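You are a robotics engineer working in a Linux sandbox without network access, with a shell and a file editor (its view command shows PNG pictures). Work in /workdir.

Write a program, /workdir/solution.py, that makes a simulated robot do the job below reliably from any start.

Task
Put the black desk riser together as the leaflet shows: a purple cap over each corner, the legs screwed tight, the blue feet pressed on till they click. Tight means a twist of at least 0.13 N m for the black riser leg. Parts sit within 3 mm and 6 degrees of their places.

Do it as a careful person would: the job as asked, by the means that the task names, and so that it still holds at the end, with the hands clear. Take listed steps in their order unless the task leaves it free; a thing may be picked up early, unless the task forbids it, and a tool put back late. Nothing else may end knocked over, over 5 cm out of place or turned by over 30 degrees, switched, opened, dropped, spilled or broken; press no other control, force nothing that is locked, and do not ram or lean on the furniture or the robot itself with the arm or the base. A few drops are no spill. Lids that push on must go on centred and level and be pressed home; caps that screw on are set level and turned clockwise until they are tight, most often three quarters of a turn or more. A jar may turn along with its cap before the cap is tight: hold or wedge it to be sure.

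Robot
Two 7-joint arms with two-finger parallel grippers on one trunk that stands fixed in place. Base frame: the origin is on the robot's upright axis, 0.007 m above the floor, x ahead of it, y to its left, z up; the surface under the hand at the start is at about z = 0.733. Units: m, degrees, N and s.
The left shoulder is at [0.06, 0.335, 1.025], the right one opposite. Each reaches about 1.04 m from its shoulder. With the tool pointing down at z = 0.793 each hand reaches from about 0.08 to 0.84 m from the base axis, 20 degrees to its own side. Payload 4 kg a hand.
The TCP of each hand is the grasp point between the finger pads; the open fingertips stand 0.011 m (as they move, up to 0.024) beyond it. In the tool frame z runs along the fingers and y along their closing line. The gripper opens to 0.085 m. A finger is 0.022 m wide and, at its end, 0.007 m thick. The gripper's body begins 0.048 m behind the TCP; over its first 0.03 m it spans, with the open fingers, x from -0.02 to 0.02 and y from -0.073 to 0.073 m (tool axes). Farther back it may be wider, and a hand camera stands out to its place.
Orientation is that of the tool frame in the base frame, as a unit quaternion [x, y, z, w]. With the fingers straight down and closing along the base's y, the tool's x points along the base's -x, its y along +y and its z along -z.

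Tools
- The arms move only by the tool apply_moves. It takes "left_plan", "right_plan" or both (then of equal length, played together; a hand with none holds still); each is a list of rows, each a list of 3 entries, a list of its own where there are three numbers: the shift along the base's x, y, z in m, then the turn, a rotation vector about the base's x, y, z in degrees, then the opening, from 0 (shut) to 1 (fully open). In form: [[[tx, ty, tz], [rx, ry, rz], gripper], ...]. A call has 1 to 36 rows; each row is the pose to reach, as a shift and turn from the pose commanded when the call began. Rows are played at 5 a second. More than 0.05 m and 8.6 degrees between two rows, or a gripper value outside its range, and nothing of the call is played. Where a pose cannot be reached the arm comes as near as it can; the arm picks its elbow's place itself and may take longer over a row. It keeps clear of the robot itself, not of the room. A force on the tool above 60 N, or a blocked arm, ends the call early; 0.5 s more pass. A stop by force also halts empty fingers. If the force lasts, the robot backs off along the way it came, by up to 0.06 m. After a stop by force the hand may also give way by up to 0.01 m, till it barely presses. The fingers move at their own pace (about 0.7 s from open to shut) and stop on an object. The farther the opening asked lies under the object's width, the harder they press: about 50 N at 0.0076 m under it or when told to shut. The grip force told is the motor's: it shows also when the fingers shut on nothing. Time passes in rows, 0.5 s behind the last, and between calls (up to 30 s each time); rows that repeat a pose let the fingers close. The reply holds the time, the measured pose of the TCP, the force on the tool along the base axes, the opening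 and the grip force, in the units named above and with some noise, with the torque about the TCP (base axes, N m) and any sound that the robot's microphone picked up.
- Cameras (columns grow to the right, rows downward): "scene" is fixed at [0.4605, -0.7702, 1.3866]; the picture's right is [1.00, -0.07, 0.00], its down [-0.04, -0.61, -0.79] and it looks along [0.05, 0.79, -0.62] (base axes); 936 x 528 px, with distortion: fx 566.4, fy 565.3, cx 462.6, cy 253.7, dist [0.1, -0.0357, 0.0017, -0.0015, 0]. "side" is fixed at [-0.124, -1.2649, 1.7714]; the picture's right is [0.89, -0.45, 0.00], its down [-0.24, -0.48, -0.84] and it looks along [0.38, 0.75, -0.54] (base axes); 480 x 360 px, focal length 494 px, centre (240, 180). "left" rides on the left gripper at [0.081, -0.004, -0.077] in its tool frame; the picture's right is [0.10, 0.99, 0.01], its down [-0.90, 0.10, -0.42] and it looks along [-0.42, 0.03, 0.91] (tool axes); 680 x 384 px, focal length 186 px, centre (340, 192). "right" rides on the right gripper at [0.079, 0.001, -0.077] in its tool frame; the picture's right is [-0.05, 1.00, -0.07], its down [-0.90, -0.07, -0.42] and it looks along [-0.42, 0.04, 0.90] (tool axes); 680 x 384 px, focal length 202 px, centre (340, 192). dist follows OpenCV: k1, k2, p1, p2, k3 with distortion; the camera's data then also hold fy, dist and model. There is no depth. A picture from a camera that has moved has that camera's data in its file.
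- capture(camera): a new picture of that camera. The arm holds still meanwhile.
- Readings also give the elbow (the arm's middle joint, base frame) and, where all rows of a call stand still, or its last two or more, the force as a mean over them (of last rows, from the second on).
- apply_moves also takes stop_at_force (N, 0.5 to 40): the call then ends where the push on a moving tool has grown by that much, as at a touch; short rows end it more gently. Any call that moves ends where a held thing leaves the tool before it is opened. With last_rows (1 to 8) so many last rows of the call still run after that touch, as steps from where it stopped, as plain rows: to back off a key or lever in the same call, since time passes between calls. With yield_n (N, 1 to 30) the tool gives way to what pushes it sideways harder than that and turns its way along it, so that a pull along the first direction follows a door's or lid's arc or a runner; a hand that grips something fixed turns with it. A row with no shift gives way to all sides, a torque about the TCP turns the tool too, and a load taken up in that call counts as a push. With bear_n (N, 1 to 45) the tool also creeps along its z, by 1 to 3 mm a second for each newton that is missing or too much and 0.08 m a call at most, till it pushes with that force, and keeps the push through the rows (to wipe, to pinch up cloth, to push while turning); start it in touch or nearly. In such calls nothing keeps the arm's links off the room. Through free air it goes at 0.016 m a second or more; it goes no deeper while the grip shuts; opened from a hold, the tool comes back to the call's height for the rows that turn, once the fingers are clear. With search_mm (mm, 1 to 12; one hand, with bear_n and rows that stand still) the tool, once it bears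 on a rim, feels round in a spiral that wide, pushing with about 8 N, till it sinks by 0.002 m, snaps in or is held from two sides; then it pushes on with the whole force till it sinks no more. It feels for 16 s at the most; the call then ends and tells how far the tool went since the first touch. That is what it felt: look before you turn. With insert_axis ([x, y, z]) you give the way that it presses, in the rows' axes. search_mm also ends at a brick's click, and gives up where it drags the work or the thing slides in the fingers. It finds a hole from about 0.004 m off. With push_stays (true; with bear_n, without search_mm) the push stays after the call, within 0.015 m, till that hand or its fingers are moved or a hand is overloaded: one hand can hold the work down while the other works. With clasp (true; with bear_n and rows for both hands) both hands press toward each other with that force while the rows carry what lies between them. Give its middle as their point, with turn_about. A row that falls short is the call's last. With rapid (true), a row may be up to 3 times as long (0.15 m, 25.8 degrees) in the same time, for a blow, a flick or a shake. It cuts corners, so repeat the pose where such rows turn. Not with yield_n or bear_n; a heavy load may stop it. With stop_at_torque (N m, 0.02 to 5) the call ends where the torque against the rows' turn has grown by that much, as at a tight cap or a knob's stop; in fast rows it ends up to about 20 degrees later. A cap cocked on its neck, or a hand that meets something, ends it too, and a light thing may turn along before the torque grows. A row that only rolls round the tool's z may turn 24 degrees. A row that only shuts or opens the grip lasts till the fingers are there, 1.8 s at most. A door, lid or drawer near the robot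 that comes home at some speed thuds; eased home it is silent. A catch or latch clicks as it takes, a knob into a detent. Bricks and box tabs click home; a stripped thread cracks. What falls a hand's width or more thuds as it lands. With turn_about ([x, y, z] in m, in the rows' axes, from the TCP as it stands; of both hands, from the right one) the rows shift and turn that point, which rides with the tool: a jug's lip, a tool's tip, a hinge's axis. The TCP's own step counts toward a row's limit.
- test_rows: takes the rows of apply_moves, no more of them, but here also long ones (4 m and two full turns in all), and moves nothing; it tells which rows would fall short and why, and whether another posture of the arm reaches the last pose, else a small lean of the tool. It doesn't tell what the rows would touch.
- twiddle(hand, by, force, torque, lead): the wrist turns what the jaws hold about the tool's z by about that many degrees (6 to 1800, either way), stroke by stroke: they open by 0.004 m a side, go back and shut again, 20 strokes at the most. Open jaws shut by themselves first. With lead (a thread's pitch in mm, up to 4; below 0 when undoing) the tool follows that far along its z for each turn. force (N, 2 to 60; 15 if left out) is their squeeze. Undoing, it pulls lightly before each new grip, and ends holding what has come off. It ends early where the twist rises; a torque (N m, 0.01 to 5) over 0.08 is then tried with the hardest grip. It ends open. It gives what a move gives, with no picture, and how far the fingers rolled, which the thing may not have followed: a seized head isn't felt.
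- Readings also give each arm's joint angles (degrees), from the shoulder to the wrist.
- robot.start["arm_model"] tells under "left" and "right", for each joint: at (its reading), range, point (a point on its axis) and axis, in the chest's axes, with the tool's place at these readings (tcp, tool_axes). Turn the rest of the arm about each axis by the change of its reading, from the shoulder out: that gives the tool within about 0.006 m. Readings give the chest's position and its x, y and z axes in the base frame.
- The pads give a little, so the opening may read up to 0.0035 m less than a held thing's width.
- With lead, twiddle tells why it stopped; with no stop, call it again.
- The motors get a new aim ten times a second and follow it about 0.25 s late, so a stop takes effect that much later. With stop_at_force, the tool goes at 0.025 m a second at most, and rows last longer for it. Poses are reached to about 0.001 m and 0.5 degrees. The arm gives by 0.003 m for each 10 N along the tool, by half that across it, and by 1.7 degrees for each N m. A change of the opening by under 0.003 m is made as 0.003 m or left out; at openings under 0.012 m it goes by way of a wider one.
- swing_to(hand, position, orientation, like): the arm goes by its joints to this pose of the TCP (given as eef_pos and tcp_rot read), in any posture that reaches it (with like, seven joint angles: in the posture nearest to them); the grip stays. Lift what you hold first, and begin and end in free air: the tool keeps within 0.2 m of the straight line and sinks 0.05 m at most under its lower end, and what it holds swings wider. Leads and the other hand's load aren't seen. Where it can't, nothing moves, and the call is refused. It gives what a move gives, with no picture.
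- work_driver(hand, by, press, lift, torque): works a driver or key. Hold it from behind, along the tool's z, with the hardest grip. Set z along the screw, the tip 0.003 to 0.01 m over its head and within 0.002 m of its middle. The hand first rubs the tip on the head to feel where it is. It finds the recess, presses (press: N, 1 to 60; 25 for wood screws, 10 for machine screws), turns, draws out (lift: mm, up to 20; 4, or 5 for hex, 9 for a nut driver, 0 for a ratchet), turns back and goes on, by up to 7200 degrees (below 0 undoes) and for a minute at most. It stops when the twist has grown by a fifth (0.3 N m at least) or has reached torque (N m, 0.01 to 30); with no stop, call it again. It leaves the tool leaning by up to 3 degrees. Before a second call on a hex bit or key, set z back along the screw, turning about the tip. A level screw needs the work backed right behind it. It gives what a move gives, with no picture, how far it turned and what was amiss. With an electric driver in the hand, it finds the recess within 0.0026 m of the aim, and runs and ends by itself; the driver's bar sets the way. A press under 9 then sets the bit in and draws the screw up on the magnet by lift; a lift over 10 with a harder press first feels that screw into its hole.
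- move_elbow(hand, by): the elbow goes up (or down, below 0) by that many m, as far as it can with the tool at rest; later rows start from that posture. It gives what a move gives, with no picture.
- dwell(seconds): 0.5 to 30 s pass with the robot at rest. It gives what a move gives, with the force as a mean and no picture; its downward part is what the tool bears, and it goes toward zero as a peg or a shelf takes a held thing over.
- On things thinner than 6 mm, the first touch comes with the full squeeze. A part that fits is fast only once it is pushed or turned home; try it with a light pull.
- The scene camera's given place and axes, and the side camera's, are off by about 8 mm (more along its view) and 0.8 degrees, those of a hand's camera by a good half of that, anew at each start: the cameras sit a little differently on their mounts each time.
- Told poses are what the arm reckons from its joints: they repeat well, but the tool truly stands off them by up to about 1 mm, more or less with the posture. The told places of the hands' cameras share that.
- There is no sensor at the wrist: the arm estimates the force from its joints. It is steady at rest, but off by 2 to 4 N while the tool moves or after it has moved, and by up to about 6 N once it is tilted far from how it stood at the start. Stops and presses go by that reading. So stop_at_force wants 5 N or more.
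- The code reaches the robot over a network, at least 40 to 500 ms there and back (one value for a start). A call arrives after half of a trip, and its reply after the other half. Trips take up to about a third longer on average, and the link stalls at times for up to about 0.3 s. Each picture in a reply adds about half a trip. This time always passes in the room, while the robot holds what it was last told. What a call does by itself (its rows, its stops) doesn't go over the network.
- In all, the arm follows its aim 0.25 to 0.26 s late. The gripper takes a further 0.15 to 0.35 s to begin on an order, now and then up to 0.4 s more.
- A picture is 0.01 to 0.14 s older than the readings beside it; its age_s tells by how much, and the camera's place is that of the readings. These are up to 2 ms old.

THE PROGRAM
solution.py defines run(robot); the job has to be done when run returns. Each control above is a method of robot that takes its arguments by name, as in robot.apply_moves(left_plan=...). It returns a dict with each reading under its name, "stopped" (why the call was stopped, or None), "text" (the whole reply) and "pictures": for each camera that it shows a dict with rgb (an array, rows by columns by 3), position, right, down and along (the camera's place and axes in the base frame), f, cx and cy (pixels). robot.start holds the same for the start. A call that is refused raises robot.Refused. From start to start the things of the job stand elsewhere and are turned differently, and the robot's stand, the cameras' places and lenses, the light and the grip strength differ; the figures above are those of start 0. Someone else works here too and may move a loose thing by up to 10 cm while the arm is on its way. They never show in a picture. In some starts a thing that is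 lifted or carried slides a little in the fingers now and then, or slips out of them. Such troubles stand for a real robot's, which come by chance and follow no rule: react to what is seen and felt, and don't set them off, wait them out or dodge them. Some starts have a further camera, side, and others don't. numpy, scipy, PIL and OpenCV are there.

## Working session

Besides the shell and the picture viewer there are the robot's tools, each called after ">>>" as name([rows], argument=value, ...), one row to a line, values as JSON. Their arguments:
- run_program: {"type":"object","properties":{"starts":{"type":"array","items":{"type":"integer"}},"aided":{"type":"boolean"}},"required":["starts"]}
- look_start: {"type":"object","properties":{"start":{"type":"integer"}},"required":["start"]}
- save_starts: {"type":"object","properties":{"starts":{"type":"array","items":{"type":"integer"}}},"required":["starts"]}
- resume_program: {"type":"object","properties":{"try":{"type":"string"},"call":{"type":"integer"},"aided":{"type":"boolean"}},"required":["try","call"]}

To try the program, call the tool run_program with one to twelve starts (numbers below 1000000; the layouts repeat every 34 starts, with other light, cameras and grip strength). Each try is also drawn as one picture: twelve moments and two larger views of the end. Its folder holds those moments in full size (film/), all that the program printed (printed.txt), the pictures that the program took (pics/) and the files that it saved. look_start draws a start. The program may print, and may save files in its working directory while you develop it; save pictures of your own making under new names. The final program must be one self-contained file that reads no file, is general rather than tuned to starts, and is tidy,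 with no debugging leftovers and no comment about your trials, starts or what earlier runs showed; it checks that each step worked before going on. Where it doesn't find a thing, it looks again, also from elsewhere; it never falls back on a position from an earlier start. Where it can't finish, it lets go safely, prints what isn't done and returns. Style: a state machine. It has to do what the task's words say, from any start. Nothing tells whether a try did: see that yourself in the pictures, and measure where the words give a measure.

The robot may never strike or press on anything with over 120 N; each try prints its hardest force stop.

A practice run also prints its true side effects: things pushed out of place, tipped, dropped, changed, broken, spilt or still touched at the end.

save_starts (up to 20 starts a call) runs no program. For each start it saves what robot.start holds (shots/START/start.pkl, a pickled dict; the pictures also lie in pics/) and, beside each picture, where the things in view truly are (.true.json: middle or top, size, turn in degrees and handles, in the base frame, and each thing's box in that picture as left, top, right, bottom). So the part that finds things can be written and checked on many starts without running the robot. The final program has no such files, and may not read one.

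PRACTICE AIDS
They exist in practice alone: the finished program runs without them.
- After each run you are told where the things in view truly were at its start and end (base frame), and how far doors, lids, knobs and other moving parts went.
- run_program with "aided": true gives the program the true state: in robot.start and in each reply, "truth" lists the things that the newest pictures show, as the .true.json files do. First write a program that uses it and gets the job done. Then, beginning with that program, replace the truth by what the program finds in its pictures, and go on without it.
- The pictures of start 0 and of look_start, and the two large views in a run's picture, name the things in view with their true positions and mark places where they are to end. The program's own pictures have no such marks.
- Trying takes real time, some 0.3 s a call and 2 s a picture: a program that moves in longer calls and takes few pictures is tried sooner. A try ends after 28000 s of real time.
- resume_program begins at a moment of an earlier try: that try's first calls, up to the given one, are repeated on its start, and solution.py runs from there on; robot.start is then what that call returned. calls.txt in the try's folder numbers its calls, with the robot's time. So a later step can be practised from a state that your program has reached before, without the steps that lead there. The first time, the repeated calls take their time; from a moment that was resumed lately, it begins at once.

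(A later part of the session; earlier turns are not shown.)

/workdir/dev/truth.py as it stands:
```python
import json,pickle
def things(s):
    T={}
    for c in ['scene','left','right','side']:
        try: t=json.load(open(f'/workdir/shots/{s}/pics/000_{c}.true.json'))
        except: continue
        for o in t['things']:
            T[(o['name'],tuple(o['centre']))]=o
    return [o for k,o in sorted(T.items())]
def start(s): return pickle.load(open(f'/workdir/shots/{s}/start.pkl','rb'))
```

```bash
cd /workdir; cat src/g_job.py; cat dev/hooks.py dev/extra.py dev/build.sh dev/show.sh
```

```text
# -------------------------------------------------------------------------------------- the job

ORDER = (CAP, LEG, FOOT)
RECOGNISED = 0.5  # the least quality of a fit that counts as having seen the thing
MOST_GAP = {CAP: 0.003, LEG: 0.0075, FOOT: 0.008}  # over the seat, for a part that has gone on
PROBES = MM * np.array([(0, 0), (0, 0), (2.2, 0), (-2.2, 0), (0, 1.8), (0, -1.8), (4.4, 0),
                        (-4.4, 0)])
TIGHT = 0.13
STROKE_DEPTH, STROKE_SLOPE = 0.02, 0.38
MOST_TURNS, MOST_TROUBLES, MOST_SEARCHES = 9, 25, 5


class Job:
    """The state machine: each state is a method that returns the next state."""

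    def __init__(self, robot):
        self.robot = robot
        self.arms = [Arm(robot, name) for name in ("left", "right")]
        self.world = self.planner = None
        self.part = self.plan = None
        self.views = []
        self.held = None  # the part's pose in the tool frame while it is gripped
        self.stroke = None  # the tool's poses round the leg that is being turned
        self.placed = self.fastened = False
        self.troubles = self.searches = self.attempts = 0

    def run(self):
        state = self.find_top
        while state:
            try:
                state = state()
            except (Trouble, self.robot.Refused) as trouble:
                print(f"{state.__name__}: {trouble}")
                self.troubles += 1
                if state == self.finish:
                    state = self.report
                elif state == self.give_up:
                    state = self.finish
                else:
                    state = self.recover if self.troubles < MOST_TROUBLES else self.give_up

    # ---- moving and looking

    def use(self, arm):
        """Makes an arm the working one; the other waits at home."""
        if arm is not self.arm:
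            self.travel(self.arm.home)
            self.arm = arm

    def travel(self, goal, above=False):
        """Goes up, across and down to a pose, or stays above it where that is not clear."""
        arm = self.arm
        arm.aim = arm.pose
        if self.planner is None:
            return arm.follow(arm.route(arm.aim, goal))
        load = None if self.held is None else (self.part.kind, self.held)
        if above:
            goal = self.planner.crossing(arm, goal, goal, load)[0]
        across = self.planner.crossing(arm, arm.aim, goal, load)
        arm.follow(arm.route(arm.aim, across[0]), across, arm.route(across[-1], goal))

    def look_from(self, place, yaw=0, lean=20):
        """A picture with the TCP at or over a place; yaw counts from the line to the shoulder."""
        self.travel(tool_pose(place, heading(place - self.arm.shoulder) + yaw, lean), above=True)
        return self.arm.look()

    def look_at(self, place, distance, aside=0.0):
        """A picture with the fingers pointing beside a place, leaning as suits the arm."""
        leans = np.arange(-40, 56, 5)
        tools = np.array([tool_pose(place, heading(place - self.arm.shoulder), lean)
                          @ pose((0, aside, -distance)) for lean in leans])
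        costs = np.minimum(self.arm.strain(tools), 9) + ((leans - 15) / 30) ** 2
        self.travel(tools[costs.argmin()], above=True)
        return self.arm.look()

    def overview(self, top, variant=0):
        """Pictures of the working arm's half of the table; each variant looks from elsewhere."""
        outward, back = -self.arm.side * top[:3, 0], top[:3, 1]
        shift = 0.05 * circle(1, 5)[2 * variant % 5] * (variant > 0)
        self.arm.opening = FULL_OPENING
        return [self.look_from(top[:3, 3] + (out + shift[0]) * outward + (depth + shift[1]) * back
                               + (0.28 - 0.05 * (variant % 2)) * UP, 0, lean)
                for out, depth, lean in [(0.3, -0.15, 22), (0.28, 0.05, 28), (0.08, 0.02, 35),
                                         (0.05, -0.17, 15)]]

    def calibration_views(self, top):
        """Pictures of the top with the working hand turned and leaning in many ways."""
        toward = unit((self.arm.shoulder - top[:3, 3]) * (1, 1, 0))
        return [self.look_from(top[:3, 3] + back * toward + height * UP, yaw, lean)
                for back, height, yaw, lean in [(0.06, 0.2, -100, 0), (0.06, 0.19, -65, 25),
                                                (0.03, 0.16, 0, 25), (0.06, 0.19, 65, 25),
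                                                (0.06, 0.2, 100, 0)]]

    def track_top(self, view, guess=None):
        """Follows the top, which may have shifted from where it was or to near a guess."""
        world, shape = self.world, self.world.riser_shape()
        guess = world.top if guess is None else rise(world.top[2, 3] - guess[2, 3]) @ guess

        def covers(seen):
            held = self.held is not None
            return placed(world.shapes[self.part.kind], seen.tool @ self.held) if held else []

        spread = [0.004, 0.004, 0.0003, 0, 0, 2]
        top, share = max((fit_pose([view], shape, guess, spread, reaches, covers=covers)
                          for reaches in ([3, 2, 1.5, 1.5], [12, 8, 5, 3, 2, 1.5])),
                         key=lambda fit: fit[1])
        if share < 0.35:
            raise Trouble("the top is not where it was")
        top[2, 3] = world.top[2, 3] + 0.5 * (top[2, 3] - world.top[2, 3])
        world.top = top

    def take_stock(self, views):
        """Lists the loose parts that the pictures show."""
        world = self.world
        world.loose = []
        for kind in (LEG, CAP, FOOT):
            if self.open_corners(kind):
                found = world.find_parts(views, kind)[:len(self.open_corners(kind))]
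                world.loose += [part for part in found if part.quality > RECOGNISED - 0.1]

    def open_corners(self, kind):
        return [corner for corner, kinds in enumerate(self.world.mounted) if kind not in kinds]

    def grips_part(self):
        return abs(self.arm.read("width") - self.planner.width(self.part.kind)) < 0.0045

    def check_grip(self):
        if not self.grips_part():
            raise Trouble(f"the {self.part.kind} is not between the fingers")

    def gap(self):
        """How high the held part is over the place where it is to end."""
        return (self.arm.pose @ self.held)[2, 3] - (self.world.top @ self.plan.place)[2, 3]

    def let_go(self):
        """Takes the load off the hand, opens it a little and lifts it off the part."""
        arm, kind = self.arm, self.part.kind
        arm.shift((arm.pose[2, 3] - arm.aim[2, 3]) * UP)
        arm.grip(self.planner.width(kind) + JAW_PLAY)
        self.held = None
        arm.shift(HOVER[kind] * UP)

    def push_until_click(self):
        """Pushes down ever harder until there is a click, the fingers slide or it is too hard."""
        arm = self.arm
        height = arm.pose[2, 3]
        for _ in range(10):
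            if arm.clicked or arm.read("ft_force")[2] > 42 or arm.pose[2, 3] < height - 0.009:
                break
            arm.shift(-0.004 * UP, step=0.003, rest=1)
        self.fastened = arm.clicked

    # ---- states: finding things

    def find_top(self):
        """Brings the arms home, finds the top and tunes both cameras on it."""
        views = [arm.look() for arm in self.arms]
        for arm in self.arms:
            arm.swing_home()
        lookouts = list(itertools.product([0.42, 0.54], self.arms))
        while True:
            fits = [fit_top([view], spot_top(view), MM, [10, 8, 5, 3, 2, 2]) for view in views[-2:]]
            top, size, _, share = max(fits, key=lambda fit: fit[3])
            if share > 0.65:
                break
            if not lookouts:
                print("The riser's top is nowhere to be seen.")
                return self.finish
            ahead, arm = lookouts.pop(0)
            self.use(arm)
            views.append(self.look_from(np.array([ahead, 0.13 * arm.side, 1.08]), 0, 30))
        for arm in self.arms[::-1]:
            self.use(arm)
            views += self.overview(top) + self.calibration_views(top)
        for reaches in ([12, 10, 8, 5], [3, 2, 1.5, 1.5]):
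            top, size, errors, share = fit_top(views, top, size, reaches)
            for mount, error in errors:
                mount.error = error
        if share < 0.6:
            raise Trouble("the pictures of the top do not agree")
        self.world = World(top, size)
        self.world.find_leaflet(views)
        self.take_stock(views)
        self.planner = Planner(self.world, self.arms)
        return self.choose if len(self.world.loose) == len(ORDER) * len(STUDS) else self.search

    def search(self):
        """Looks over the whole table again."""
        self.searches += 1
        views = []
        for arm in sorted(self.arms, key=lambda arm: arm is not self.arm):
            self.use(arm)
            views += self.overview(self.world.top, self.searches)
        self.take_stock(views)
        return self.choose

    def choose(self):
        """Picks the next part: all caps come before the legs, and all legs before the feet."""
        kind = next((kind for kind in ORDER if self.open_corners(kind)), None)
        if kind is None:
            return self.finish
        parts = [part for part in self.world.loose if part.kind == kind]
        if not parts:
            return self.search if self.searches < MOST_SEARCHES else self.finish
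        self.part = min(parts, key=lambda part: part.failures
                        + norm(part.pose[:3, 3] - self.arm.shoulder))
        return self.inspect

    def inspect(self):
        """Measures the part from close by and plans its move."""
        part, world = self.part, self.world
        middle = world.middle(part.kind, part.pose)
        self.use(min(self.arms, key=lambda arm: norm(middle - arm.shoulder)
                     - 0.15 * (arm is self.arm)))
        self.arm.opening = 0.07
        distance = 0.135 if part.kind == LEG else 0.088
        self.views = [self.look_at(middle, distance, aside) for aside in (-0.06, 0.06)]
        seen = world.recognise(self.views, part.kind, middle)
        if seen.quality < RECOGNISED:
            return self.lose_part
        if part.kind != CAP and lies(seen.pose):
            self.views += [self.look_at(middle + end * seen.pose[:3, 2], distance)
                           for end in (-0.1, 0.1)]
            seen = world.refine(self.views, part.kind, seen.pose)
        part.pose = world.right_way_round(self.views, seen)
        if part.kind != CAP and lies(part.pose):
            part.pose = part.pose @ spin(heading(part.pose[2, :2]))
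        self.plan = self.planner.plan(part, self.open_corners(part.kind), self.arm)
        if self.plan is None:
            raise Trouble(f"no hand can take the {part.kind}")
        return self.approach

    def lose_part(self):
        print(f"A {self.part.kind} is not where it was.")
        self.world.loose.remove(self.part)
        return self.search if self.searches < MOST_SEARCHES else self.choose

    # ---- states: moving a part

    def approach(self):
        """Hovers over the part, makes sure that it is still there and lowers the open hand."""
        part, plan, world = self.part, self.plan, self.world
        self.use(plan.arm)
        arm = self.arm
        arm.opening = self.planner.width(part.kind) + JAW_PLAY
        closing_line = (part.pose @ plan.pick)[:3, 1]
        away = HOVER[part.kind] * unit(UP - closing_line * closing_line[2])
        self.travel(pose(away) @ part.pose @ plan.pick)
        view = arm.look()
        now = world.refine([view], part.kind, part.pose, rough=False)
        if now.quality < RECOGNISED - 0.1 or apart(now.pose, part.pose) > 0.005:
            return self.lose_part
        part.pose = world.refine(self.views + [view], part.kind, part.pose, rough=False).pose
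        arm.settle(pose(away) @ part.pose @ plan.pick)
        arm.shift(-away, step=0.005, stop_at_force=7)
        if apart(arm.pose, part.pose @ plan.pick) > 0.003:
            part.blocked.append(closing_line)
            raise Trouble(f"something is in the way beside the {part.kind}")
        return self.pick_up

    def pick_up(self):
        arm, part = self.arm, self.part
        arm.grip(0)
        self.check_grip()
        self.held = inv(arm.pose) @ part.pose
        self.world.loose.remove(part)
        arm.shift(HOVER[part.kind] * UP, step=0.012)
        self.check_grip()
        self.attempts = 0
        return self.carry

    def carry(self):
        self.travel(rise(HOVER[CAP]) @ self.world.top @ self.plan.place @ inv(self.held))
        self.check_grip()
        return self.align

    def align(self):
        """Measures the held part and the top in one picture and brings the two in line."""
        arm, kind, world = self.arm, self.part.kind, self.world
        view = arm.look()
        self.held, share = world.fit_held(view, kind, self.held)
        self.track_top(view)
        probe = arm.pose[:2, :2] @ PROBES[self.attempts]
        arm.settle(pose((*probe, 0.026 if kind == FOOT else 0.02)) @ world.top @ self.plan.place
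                   @ inv(self.held))
        return self.set_down if self.plan.corner is None else self.insert

    def set_down(self):
        """Rests the part on the top, to be gripped anew."""
        self.arm.shift(-(self.gap() + 0.003) * UP, step=0.003, stop_at_force=5)
        self.part.pose = self.arm.pose @ self.held
        self.part.blocked = []
        self.world.loose.append(self.part)
        self.let_go()
        return self.inspect

    def insert(self):
        """Lowers the part onto its stud or leg and feels whether it went all the way."""
        arm, kind = self.arm, self.part.kind
        arm.clicked = False
        arm.shift(-(self.gap() + 0.004) * UP, step=0.003, stop_at_force=6)
        if self.gap() < MOST_GAP[kind]:
            return self.release
        arm.shift((HOVER[CAP] - self.gap()) * UP)
        self.check_grip()
        self.attempts += 1
        if self.attempts == len(PROBES):
            self.plan = self.planner.rest(self.part, arm, self.held)
            raise Trouble(f"the {kind} does not go on")
        return self.align

    def release(self):
        """Leaves the part at its corner; a foot is first pushed home in the grip."""
        kind, corner = self.part.kind, self.plan.corner
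        self.fastened = kind == CAP
        if kind == FOOT:
            self.push_until_click()
        self.world.mounted[corner].append(kind)
        self.placed = True
        self.let_go()
        return self.verify

    # ---- states: making a part fast

    def verify(self):
        """Looks whether the part sits in its place."""
        world, kind, corner = self.world, self.part.kind, self.plan.corner
        if kind == LEG and not self.fastened:
            self.plan, self.stroke = self.planner.stroke(corner)
        self.use(self.plan.arm)
        self.arm.opening = self.planner.width(kind) + JAW_PLAY
        hover = rise(HOVER[kind]) @ world.top @ self.plan.place @ self.plan.pick
        if not np.allclose(self.arm.pose, hover, atol=0.02):
            self.travel(hover)
        view = self.arm.look()
        self.track_top(view)
        seat = world.seat(corner, kind)
        seen = world.refine([view], kind, seat, rough=False)
        if seen.quality < 0.25 or apart(seen.pose, seat) > MOST_GAP[kind]:
            world.mounted[corner].remove(kind)
            self.placed = False
            raise Trouble(f"the {kind} does not sit at its corner")
        if not self.fastened:
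            return self.screw if kind == LEG else self.press
        self.placed = False
        self.searches = 0
        return self.choose

    def screw(self):
        """Turns the leg clockwise, stroke by stroke, until it is tight.

        The fingers slide down the leg as they turn it, and their drag keeps the top from turning
        along. While the leg follows, all that drag points down. Once it is seated the fingers
        slip round it, and the part of the drag that no longer points down is the twist.
        """
        arm, width = self.arm, self.planner.width(LEG)
        leg = self.world.top @ self.plan.place
        stroke = leg @ self.stroke
        drop = STROKE_SLOPE * width / 2 * np.radians(norm(turn_between(*stroke[:2])))
        helix = [rise(drop * (len(stroke) - 1 - index) - STROKE_DEPTH) @ tool
                 for index, tool in enumerate(stroke)]
        arm.settle(rise(HOVER[LEG]) @ leg @ self.plan.pick)
        if arm.shift(-HOVER[LEG] * UP, step=0.005, stop_at_force=8):
            raise Trouble("the fingers do not get round the leg")
        squeeze, drag, twists = 0.002, 0.0, [0.0]
        for _ in range(int(MOST_TURNS * np.pi * width * STROKE_SLOPE / drop / (len(stroke) - 1))):
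            here = np.argmin([norm(turn_between(arm.aim, tool)) for tool in stroke])
            arm.play(stroke[here::-1])
            arm.grip(width - squeeze)
            self.check_grip()
            idle = arm.read("ft_force")[2]
            stopped = arm.play(helix[:1] + helix)
            push = max(arm.read("ft_force")[2] - idle, 0)
            DEV_STROKE(self, locals())
            arm.shift((arm.pose[2, 3] - arm.aim[2, 3]) * UP)
            arm.grip(width + 0.009)
            DEV_STROKE2(self, locals())
            if stopped:
                continue
            drag = max(drag, push)
            twists.append(width / 2 * np.sqrt(drag ** 2 - push ** 2) * (push < 0.65 * drag))
            if min(twists[-2:]) > 0 and max(twists[-2:]) > TIGHT:
                self.fastened = True
                break
            if drag * width / 2 < 1.7 * TIGHT:
                squeeze = min(squeeze * 1.6, 0.012)
        self.let_go()
        if not self.fastened:
            raise Trouble("the leg does not get tight")
        return self.verify

    def press(self):
        """Presses the foot home with the tips of the shut fingers."""
        arm, foot = self.arm, self.world.top @ self.plan.place
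        arm.grip(0)
        edge = 0.011 * np.clip(-10 * arm.pose[2, 0], -1, 1)
        tip = (arm.pose @ pose((edge, 0, fingertip(0))))[:3, 3]
        sole = (foot @ rise(FOOT_HEIGHT * self.world.size))[:3, 3]
        arm.settle(pose(sole + 0.012 * UP - tip) @ arm.pose)
        arm.shift(-0.018 * UP, step=0.003, stop_at_force=6)
        self.push_until_click()
        arm.slide(rise(HOVER[FOOT]) @ foot @ self.plan.pick)
        arm.grip(self.planner.width(FOOT) + JAW_PLAY)
        if not self.fastened:
            raise Trouble("the foot does not click")
        return self.verify

    # ---- states: trouble and the end

    def recover(self):
        """Frees the hand, finds the top again and goes on with what is left."""
        arm, world = self.arm, self.world
        arm.aim = arm.pose
        if self.held is not None and not self.grips_part():
            print(f"The {self.part.kind} slipped out of the fingers.")
            self.held = None
        if self.held is None and arm.opening < arm.read("width"):
            arm.grip(arm.read("width") + JAW_PLAY)
        arm.shift(HOVER[LEG] * UP)
        arm.right_elbow()
        if self.planner is None:
            return self.find_top
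        view = self.look_at(world.top[:3, 3], 0.26, 0.1)
        try:
            self.track_top(view)
        except Trouble:
            self.track_top(view, spot_top(view))
        self.attempts = 0
        if self.placed:
            return self.verify
        if self.held is not None:
            return self.carry
        if self.part in world.loose:
            self.part.failures += 1
            return self.choose
        return self.search

    def give_up(self):
        """Puts down what the hand holds."""
        self.arm.aim = self.arm.pose
        if self.held is not None and self.grips_part():
            self.plan = self.planner.rest(self.part, self.arm, self.held)
            self.carry()
            self.set_down()
        return self.finish

    def finish(self):
        """Takes the hand well clear of the work."""
        arm = self.arm
        arm.aim, self.held = arm.pose, None
        arm.grip(arm.read("width") + JAW_PLAY)
        arm.shift(HOVER[LEG] * UP)
        self.travel(arm.home)
        return self.report

    def report(self):
        undone = [f"{len(self.open_corners(kind))} corner(s) without a {kind}"
                  for kind in ORDER if self.open_corners(kind)] if self.world else ["everything"]
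        if self.placed:
            undone.append(f"a {self.part.kind} that is not known to be fast")
        print("Not done: " + "; ".join(undone) if undone else "The riser is assembled.")


def run(robot):
    Job(robot).run()


# ======================= development hooks (not part of the final program)
import pickle, time, traceback
_LOG = open('dev.txt', 'w'); _TR = []; _EV = []; _S = dict(truth=None, n=0, job=None, state='', calls=0)
_NAME = {CAP: 'purple corner cap', LEG: 'black riser leg', FOOT: 'blue foot'}
np.set_printoptions(precision=1, suppress=True, linewidth=200)
def L(*a): print(*a, file=_LOG, flush=True)
class _Robot:
    def __init__(s, r): s._r = r; s.start = r.start; s.Refused = r.Refused
    def __getattr__(s, n):
        f = getattr(s._r, n)
        def g(**k):
            r = f(**k); _S['calls'] += 1
            if r.get('truth'): _S['truth'] = r['truth']
            if 't' in r: _S['t'] = r['t']
            if 'left_elbow' in r: _TR.append(dict(call=_S['calls'], name=n, state=_S['state'], args=k, **{a: b for a, b in r.items() if a not in ('pictures', 'truth', 'text')}))
            x = [l[:170] for l in r['text'].split('\n') if l and not l.startswith(('t:', 'left_', 'right_', 'chest', 'left joints allow', 'right joints allow')) and 'changed by as much' not in l]
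            if n == 'move_elbow': L('      elbow')
            elif x and n != 'capture': L('      !', n, x)
            return r
        return g
def _err(W, kind, frame):
    if not _S['truth']: return ''
    c = (frame @ pose(np.array((4.8, 4.8, 3) if kind == CAP else (0, 0, HEIGHT[kind] / 2)) * W.size))[:3, 3]
    O = [o for o in _S['truth'] if o['name'] == _NAME[kind]]
    if not O: return 'no truth'
    o = min(O, key=lambda o: norm(c - o['centre']))
    return 'err %s tilt %.0f/%s' % ((c - o['centre']) * 1000, tilt(frame), o.get('tilt')) + (' yaw %.0f' % wrap(heading(frame[:3, 0]) - o['yaw']) if kind == CAP else '')
def _wrap(cls, name, after):
    f = getattr(cls, name)
    def g(self, *a, **k):
        r = f(self, *a, **k); after(self, r, *a, **k); return r
    g.__name__ = name; setattr(cls, name, g)
def _look(a, v):
    v.call = _S['calls']; j = _S['job']; W = j.world
    _EV.append(dict(call=v.call, hand=a.name, width=float(v.width), told=a.mount.told, error=a.mount.error, state=_S['state'], held=j.held,
                    part=j.part and (j.part.kind, j.part.pose), truth=_S['truth'],
                    world=W and dict(top=W.top, size=W.size, table=W.table, leaflet=W.leaflet, mounted=[list(m) for m in W.mounted], loose=[(p.kind, p.pose) for p in W.loose])))
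_wrap(Arm, 'look', _look)
_wrap(Job, 'take_stock', lambda j, r, v: [L('    stock', p.kind, p.pose[:3, 3] * 1000, 'q%.2f tilt %.0f' % (p.quality, tilt(p.pose))) for p in j.world.loose])
_wrap(World, 'recognise', lambda W, p, *a, **k: _S['state'] not in ('find_top', 'search') and L('    recognise q%.2f' % p.quality, p.pose[:3, 3] * 1000, 'tilt %.0f' % tilt(p.pose), _err(W, p.kind, p.pose)))
_wrap(World, 'refine', lambda W, p, v, kind, g, rough=True: rough or L('    refine', len(v), 'q%.2f' % p.quality, (p.pose - g)[:3, 3] * 1000, _err(W, p.kind, p.pose)))
_wrap(World, 'hollowness', lambda W, r, *a: r is not None and L('    hollow %.2f' % r))
_wrap(World, 'fit_held', lambda W, r, v, kind, e: L('    held q%.2f' % r[1], (r[0] - e)[:3, 3] * 1000, turn_between(e, r[0]), _err(W, kind, v.tool @ r[0])))
def _plan(P, p, part, *a):
    if p: L('    plan %.1f' % p.cost, p.arm.name, 'corner', p.corner, 'pitch %.0f' % (180 - tilt(p.pick)), 'pick', np.array(p.arm.posture(part.pose @ p.pick)) * [1000, 1, 1, 1], 'place', np.array(p.arm.posture(P.world.top @ p.place @ p.pick)) * [1000, 1, 1, 1])
_wrap(Planner, 'plan', _plan)
_tt = Job.track_top
def _track(j, *a, **k):
    old = j.world.top; r = _tt(j, *a, **k); new = j.world.top
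    L('    top moved', (new - old)[:3, 3] * 1000, '%.1f' % turn_between(old, new)[2]); return r
Job.track_top = _track
def _state(name):
    f = getattr(Job, name)
    def g(j):
        _S['state'] = name; t = time.process_time()
        L('%s %s call %d t %.0f real %.0f' % (name, j.part.kind if j.part else '', _S['calls'], _S.get('t', 0), time.time() - _S['t0']))
        try: r = f(j)
        except Exception as e:
            L('   TROUBLE', repr(e)); raise
        if name in ('insert', 'set_down') and j.held is not None: L('    gap %.1f' % (j.gap() * 1000), 'off', ((j.arm.pose @ j.held) - j.world.top @ j.plan.place)[:2, 3] * 1000, 'F', j.arm.read('ft_force'))
        if name == 'pick_up': L('    width %.1f of %.1f' % (j.arm.read('width') * 1000, j.planner.width(j.part.kind) * 1000), j.arm.read('grip_force'), j.arm.read('joint angles'))
        if name == 'verify': L('    seat', _err(j.world, j.part.kind, j.world.seat(j.plan.corner, j.part.kind)))
        return r
    g.__name__ = name; setattr(Job, name, g)
_wrap(Job, 'push_until_click', lambda j, r: L('    pushed', j.arm.clicked, 'F', j.arm.read('ft_force'), 'lag %.1f' % ((j.arm.pose - j.arm.aim)[2, 3] * 1000), j.held is not None and 'gap %.1f' % (j.gap() * 1000)))
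MOST_TROUBLES = 8
_names = [n for n, f in vars(Job).items() if callable(f)]
for _n in _names[_names.index('find_top'):]: _state(_n)
def run(robot):
    _S['t0'] = time.time(); j = _S['job'] = Job(_Robot(robot))
    try: j.run()
    except Exception: L(traceback.format_exc()); print(traceback.format_exc()[-600:])
    finally: pickle.dump(_EV, open('ev.pkl', 'wb')); pickle.dump(_TR, open('trace.pkl', 'wb'))

def DEV_STROKE(j, l):
    a = j.arm; _S['st'] = '    stroke %s lean %.0f n %d sq %.1f grip %.0f push %.1f idle %.1f lag %.1f off %s T %.2f' % (a.name, 180 - tilt(a.pose), len(l['stroke']), l['squeeze'] * 1000, a.read('grip_force'), l['push'], l['idle'], (a.pose[2, 3] - a.aim[2, 3]) * 1000, (a.pose - a.aim)[:2, 3] * 1000, a.read('torque')[2]) + ' F%s' % a.read('ft_force')[:2]
def DEV_STROKE2(j, l):
    x = ''
    if _S['truth'] and STROKE_PICS:
        j.arm.look(); T = _S['truth']
        x = [(o['foot_top_z'][0], o['yaw'], o['tilt']) for o in T if o['name'] == _NAME[LEG] and norm(np.array(o['centre'][:2]) - l['leg'][:2, 3]) < .03], [(o['centre'][:2], o['yaw']) for o in T if 'top' in o['name']]
    L(_S['st'], x)
STROKE_PICS = True
#!/bin/bash
cd /workdir; cat src/*.py > solution.py
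if [ "$1" != final ]; then cat dev/hooks.py >> solution.py; [ -f dev/extra.py ] && cat dev/extra.py >> solution.py; fi
python3 -c "import ast;ast.parse(open('/workdir/solution.py').read())"; wc -l solution.py
#!/bin/bash
# show.sh run start [from] : filtered log
grep -v -E "^      ! apply_moves \[\"(left|right) joints allow[^\"]*\"(\]|, \"stopped in row [0-9]+ \((left|right) hand\): the force)" /workdir/runs/$(printf %03d $1)_start$2/dev.txt | cut -c1-${W:-190}
```

```bash
cd /workdir; cat dev/lib.py; ls runs; cat /tmp/t8.py
```

```text
import glob,sys,pickle,time,os
sys.path.insert(0,'/workdir/dev')
from truth import things,start
_src=''.join(open(f).read() for f in sorted(glob.glob('/workdir/src/*.py')))
open('/tmp/_sol.py','w').write(_src)
exec(compile(_src,'/tmp/_sol.py','exec'))
np.set_printoptions(precision=4,suppress=True,linewidth=200)
def tile(ims,n):
    ims=list(ims)
    while len(ims)%n: ims.append(np.zeros_like(ims[0]))
    return np.vstack([np.hstack(ims[i:i+n]) for i in range(0,len(ims),n)])
def bgr(v,g=.7): return np.ascontiguousarray((255*(v.rgb[...,::-1]/255)**g).astype(np.uint8))
def load(run,s):
    L=pickle.load(open(f'/workdir/runs/{run:03d}_start{s}/log.pkl','rb')); M={}; V=[]
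    for e in L:
        m=M.setdefault(e['hand'],Mount(e['told'])); v=View(e['picture'],m,e['width']); v.tag=e['tag']; v.hand=e['hand']; V.append(v)
    return V,M
def calib(V):
    top,size,_,sh=max((fit_top([v],spot_top(v),MM,[10,8,5,3,2,2]) for v in V[:2]),key=lambda r:r[3])
    for reaches in([12,10,8,5],[3,2,1.5,1.5]):
        top,size,errs,sh=fit_top(V,top,size,reaches)
        for m,e in errs: m.error=e
    return top,size,sh
S12=[3,5,9,12,16,19,26,27,28,29,31,32]
def survey12(s):
    V,M=load(12,s); top,size,err=pickle.load(open('/workdir/dev/calib12.pkl','rb'))[s]
    for h in M: M[h].error=err[h]
    return [v for v in V if v.tag!='home'],top,size
NAME={CAP:'purple corner cap',LEG:'black riser leg',FOOT:'blue foot'}
def cmp(W,p,TH):
    c=(p.pose@pose(np.array((4.8,4.8,3) if p.kind==CAP else (0,0,HEIGHT[p.kind]/2))*W.size))[:3,3]
    o=min((o for o in TH if o['name']==NAME[p.kind]),key=lambda o:norm(c-o['centre'])); e=(c-o['centre'])*1000
    if norm(e)>20: return 'X q%.2f'%p.quality
    return 'q%.2f e%.1f t%d/%s'%(p.quality,norm(e),round(tilt(p.pose)),o.get('tilt'))+(' y%d'%round(wrap(heading(p.pose[:3,0])-o['yaw'])) if p.kind==CAP else '')
def overlay(v,shape,frame,box=240,z=None,covers=None):
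    pts,n=v.outline(shape,frame,v.camera,v.blind if covers is None else v.blind|v.paint(covers,2)); al=v.project(carry(frame,np.vstack(list(itertools.chain(*shape)))))
    al=np.clip(al,0,[680,384]); c=(al.min(0)+al.max(0))/2; z=z or box/(1.5*max((al.max(0)-al.min(0)).max(),8))
    A=np.array([[z,0,box/2-z*c[0]],[0,z,box/2-z*c[1]]]); im=cv2.warpAffine(bgr(v),A,(box,box),flags=cv2.INTER_CUBIC)
    if len(pts):
        for a in v.project(carry(frame,pts))*z+A[:,2]: cv2.circle(im,tuple(a.round().astype(int).tolist()),1 if z>2 else 0,(0,255,0),-1)
    return im
import json
def events(run,s):
    d=f'/workdir/runs/{run:03d}_start{s}'; E=pickle.load(open(d+'/ev.pkl','rb'))
    files=sorted(f for f in glob.glob(d+'/pics/*.png') if not os.path.basename(f).startswith('000') and ('left' in f or 'right' in f))
    files.sort(key=lambda f:int(os.path.basename(f).split('_')[0]))
    for e,f in zip(E,files): e['file']=f
    return E
def evview(e):
    p=json.load(open(e['file'][:-4]+'.json')); p['rgb']=cv2.imread(e['file'])[...,::-1]
    return View(p,Mount(e['told'],e['error']),e['width'])
def evworld(e):
    w=e['world']; W=World(w['top'],w['size']); W.table=w['table']; W.leaflet=w['leaflet']; W.mounted=w['mounted']; W.loose=[Part(k,p) for k,p in w['loose']]; return W
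class FakeRobot:
    def __init__(s,n): s.start=start(n)
def arms_for(n): r=FakeRobot(n%34); return [Arm(r,h) for h in('left','right')]
003_start0
004_start0
005_start0
006_start0
007_start0
009_start0
010_start0
011_start0
012_start12
012_start16
012_start19
012_start26
012_start27
012_start28
012_start29
012_start3
012_start31
012_start32
012_start5
012_start9
013_start0
013_start12
013_start16
013_start3
014_start0
015_start12
016_start0
016_start12
016_start16
016_start3
exec(open('/workdir/dev/lib.py').read())
class R: pass
for s in (16,28,31,32):
    V,top,size=survey12(s); r=R(); r.start=start(s); J=Job(r); W=J.world=World(top,size); TH=things(s); W.find_leaflet(V); t=time.time(); J.take_stock(V); t1=time.time()
    P=Planner(W,J.arms); out=[]
    for p in W.loose:
        p.pose=W.right_way_round(V,p)
        if p.kind!=CAP and lies(p.pose): p.pose=p.pose@spin(heading(p.pose[2,:2]))
        o=''
        for c in range(4) if lies(p.pose) else []:
            pl=P.plan(p,[c],J.arms[0]); o+=' '+('NONE' if pl is None else '%s%d%s/%.0f'%(pl.arm.name[0],round(180-tilt(pl.pick)),'R' if pl.corner is None else '',pl.cost))
        if o: out.append(p.kind[0]+' '+cmp(W,p,TH)+o)
    print(s,round(t1-t,1),round(time.time()-t1,1),' | '.join(out))
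```

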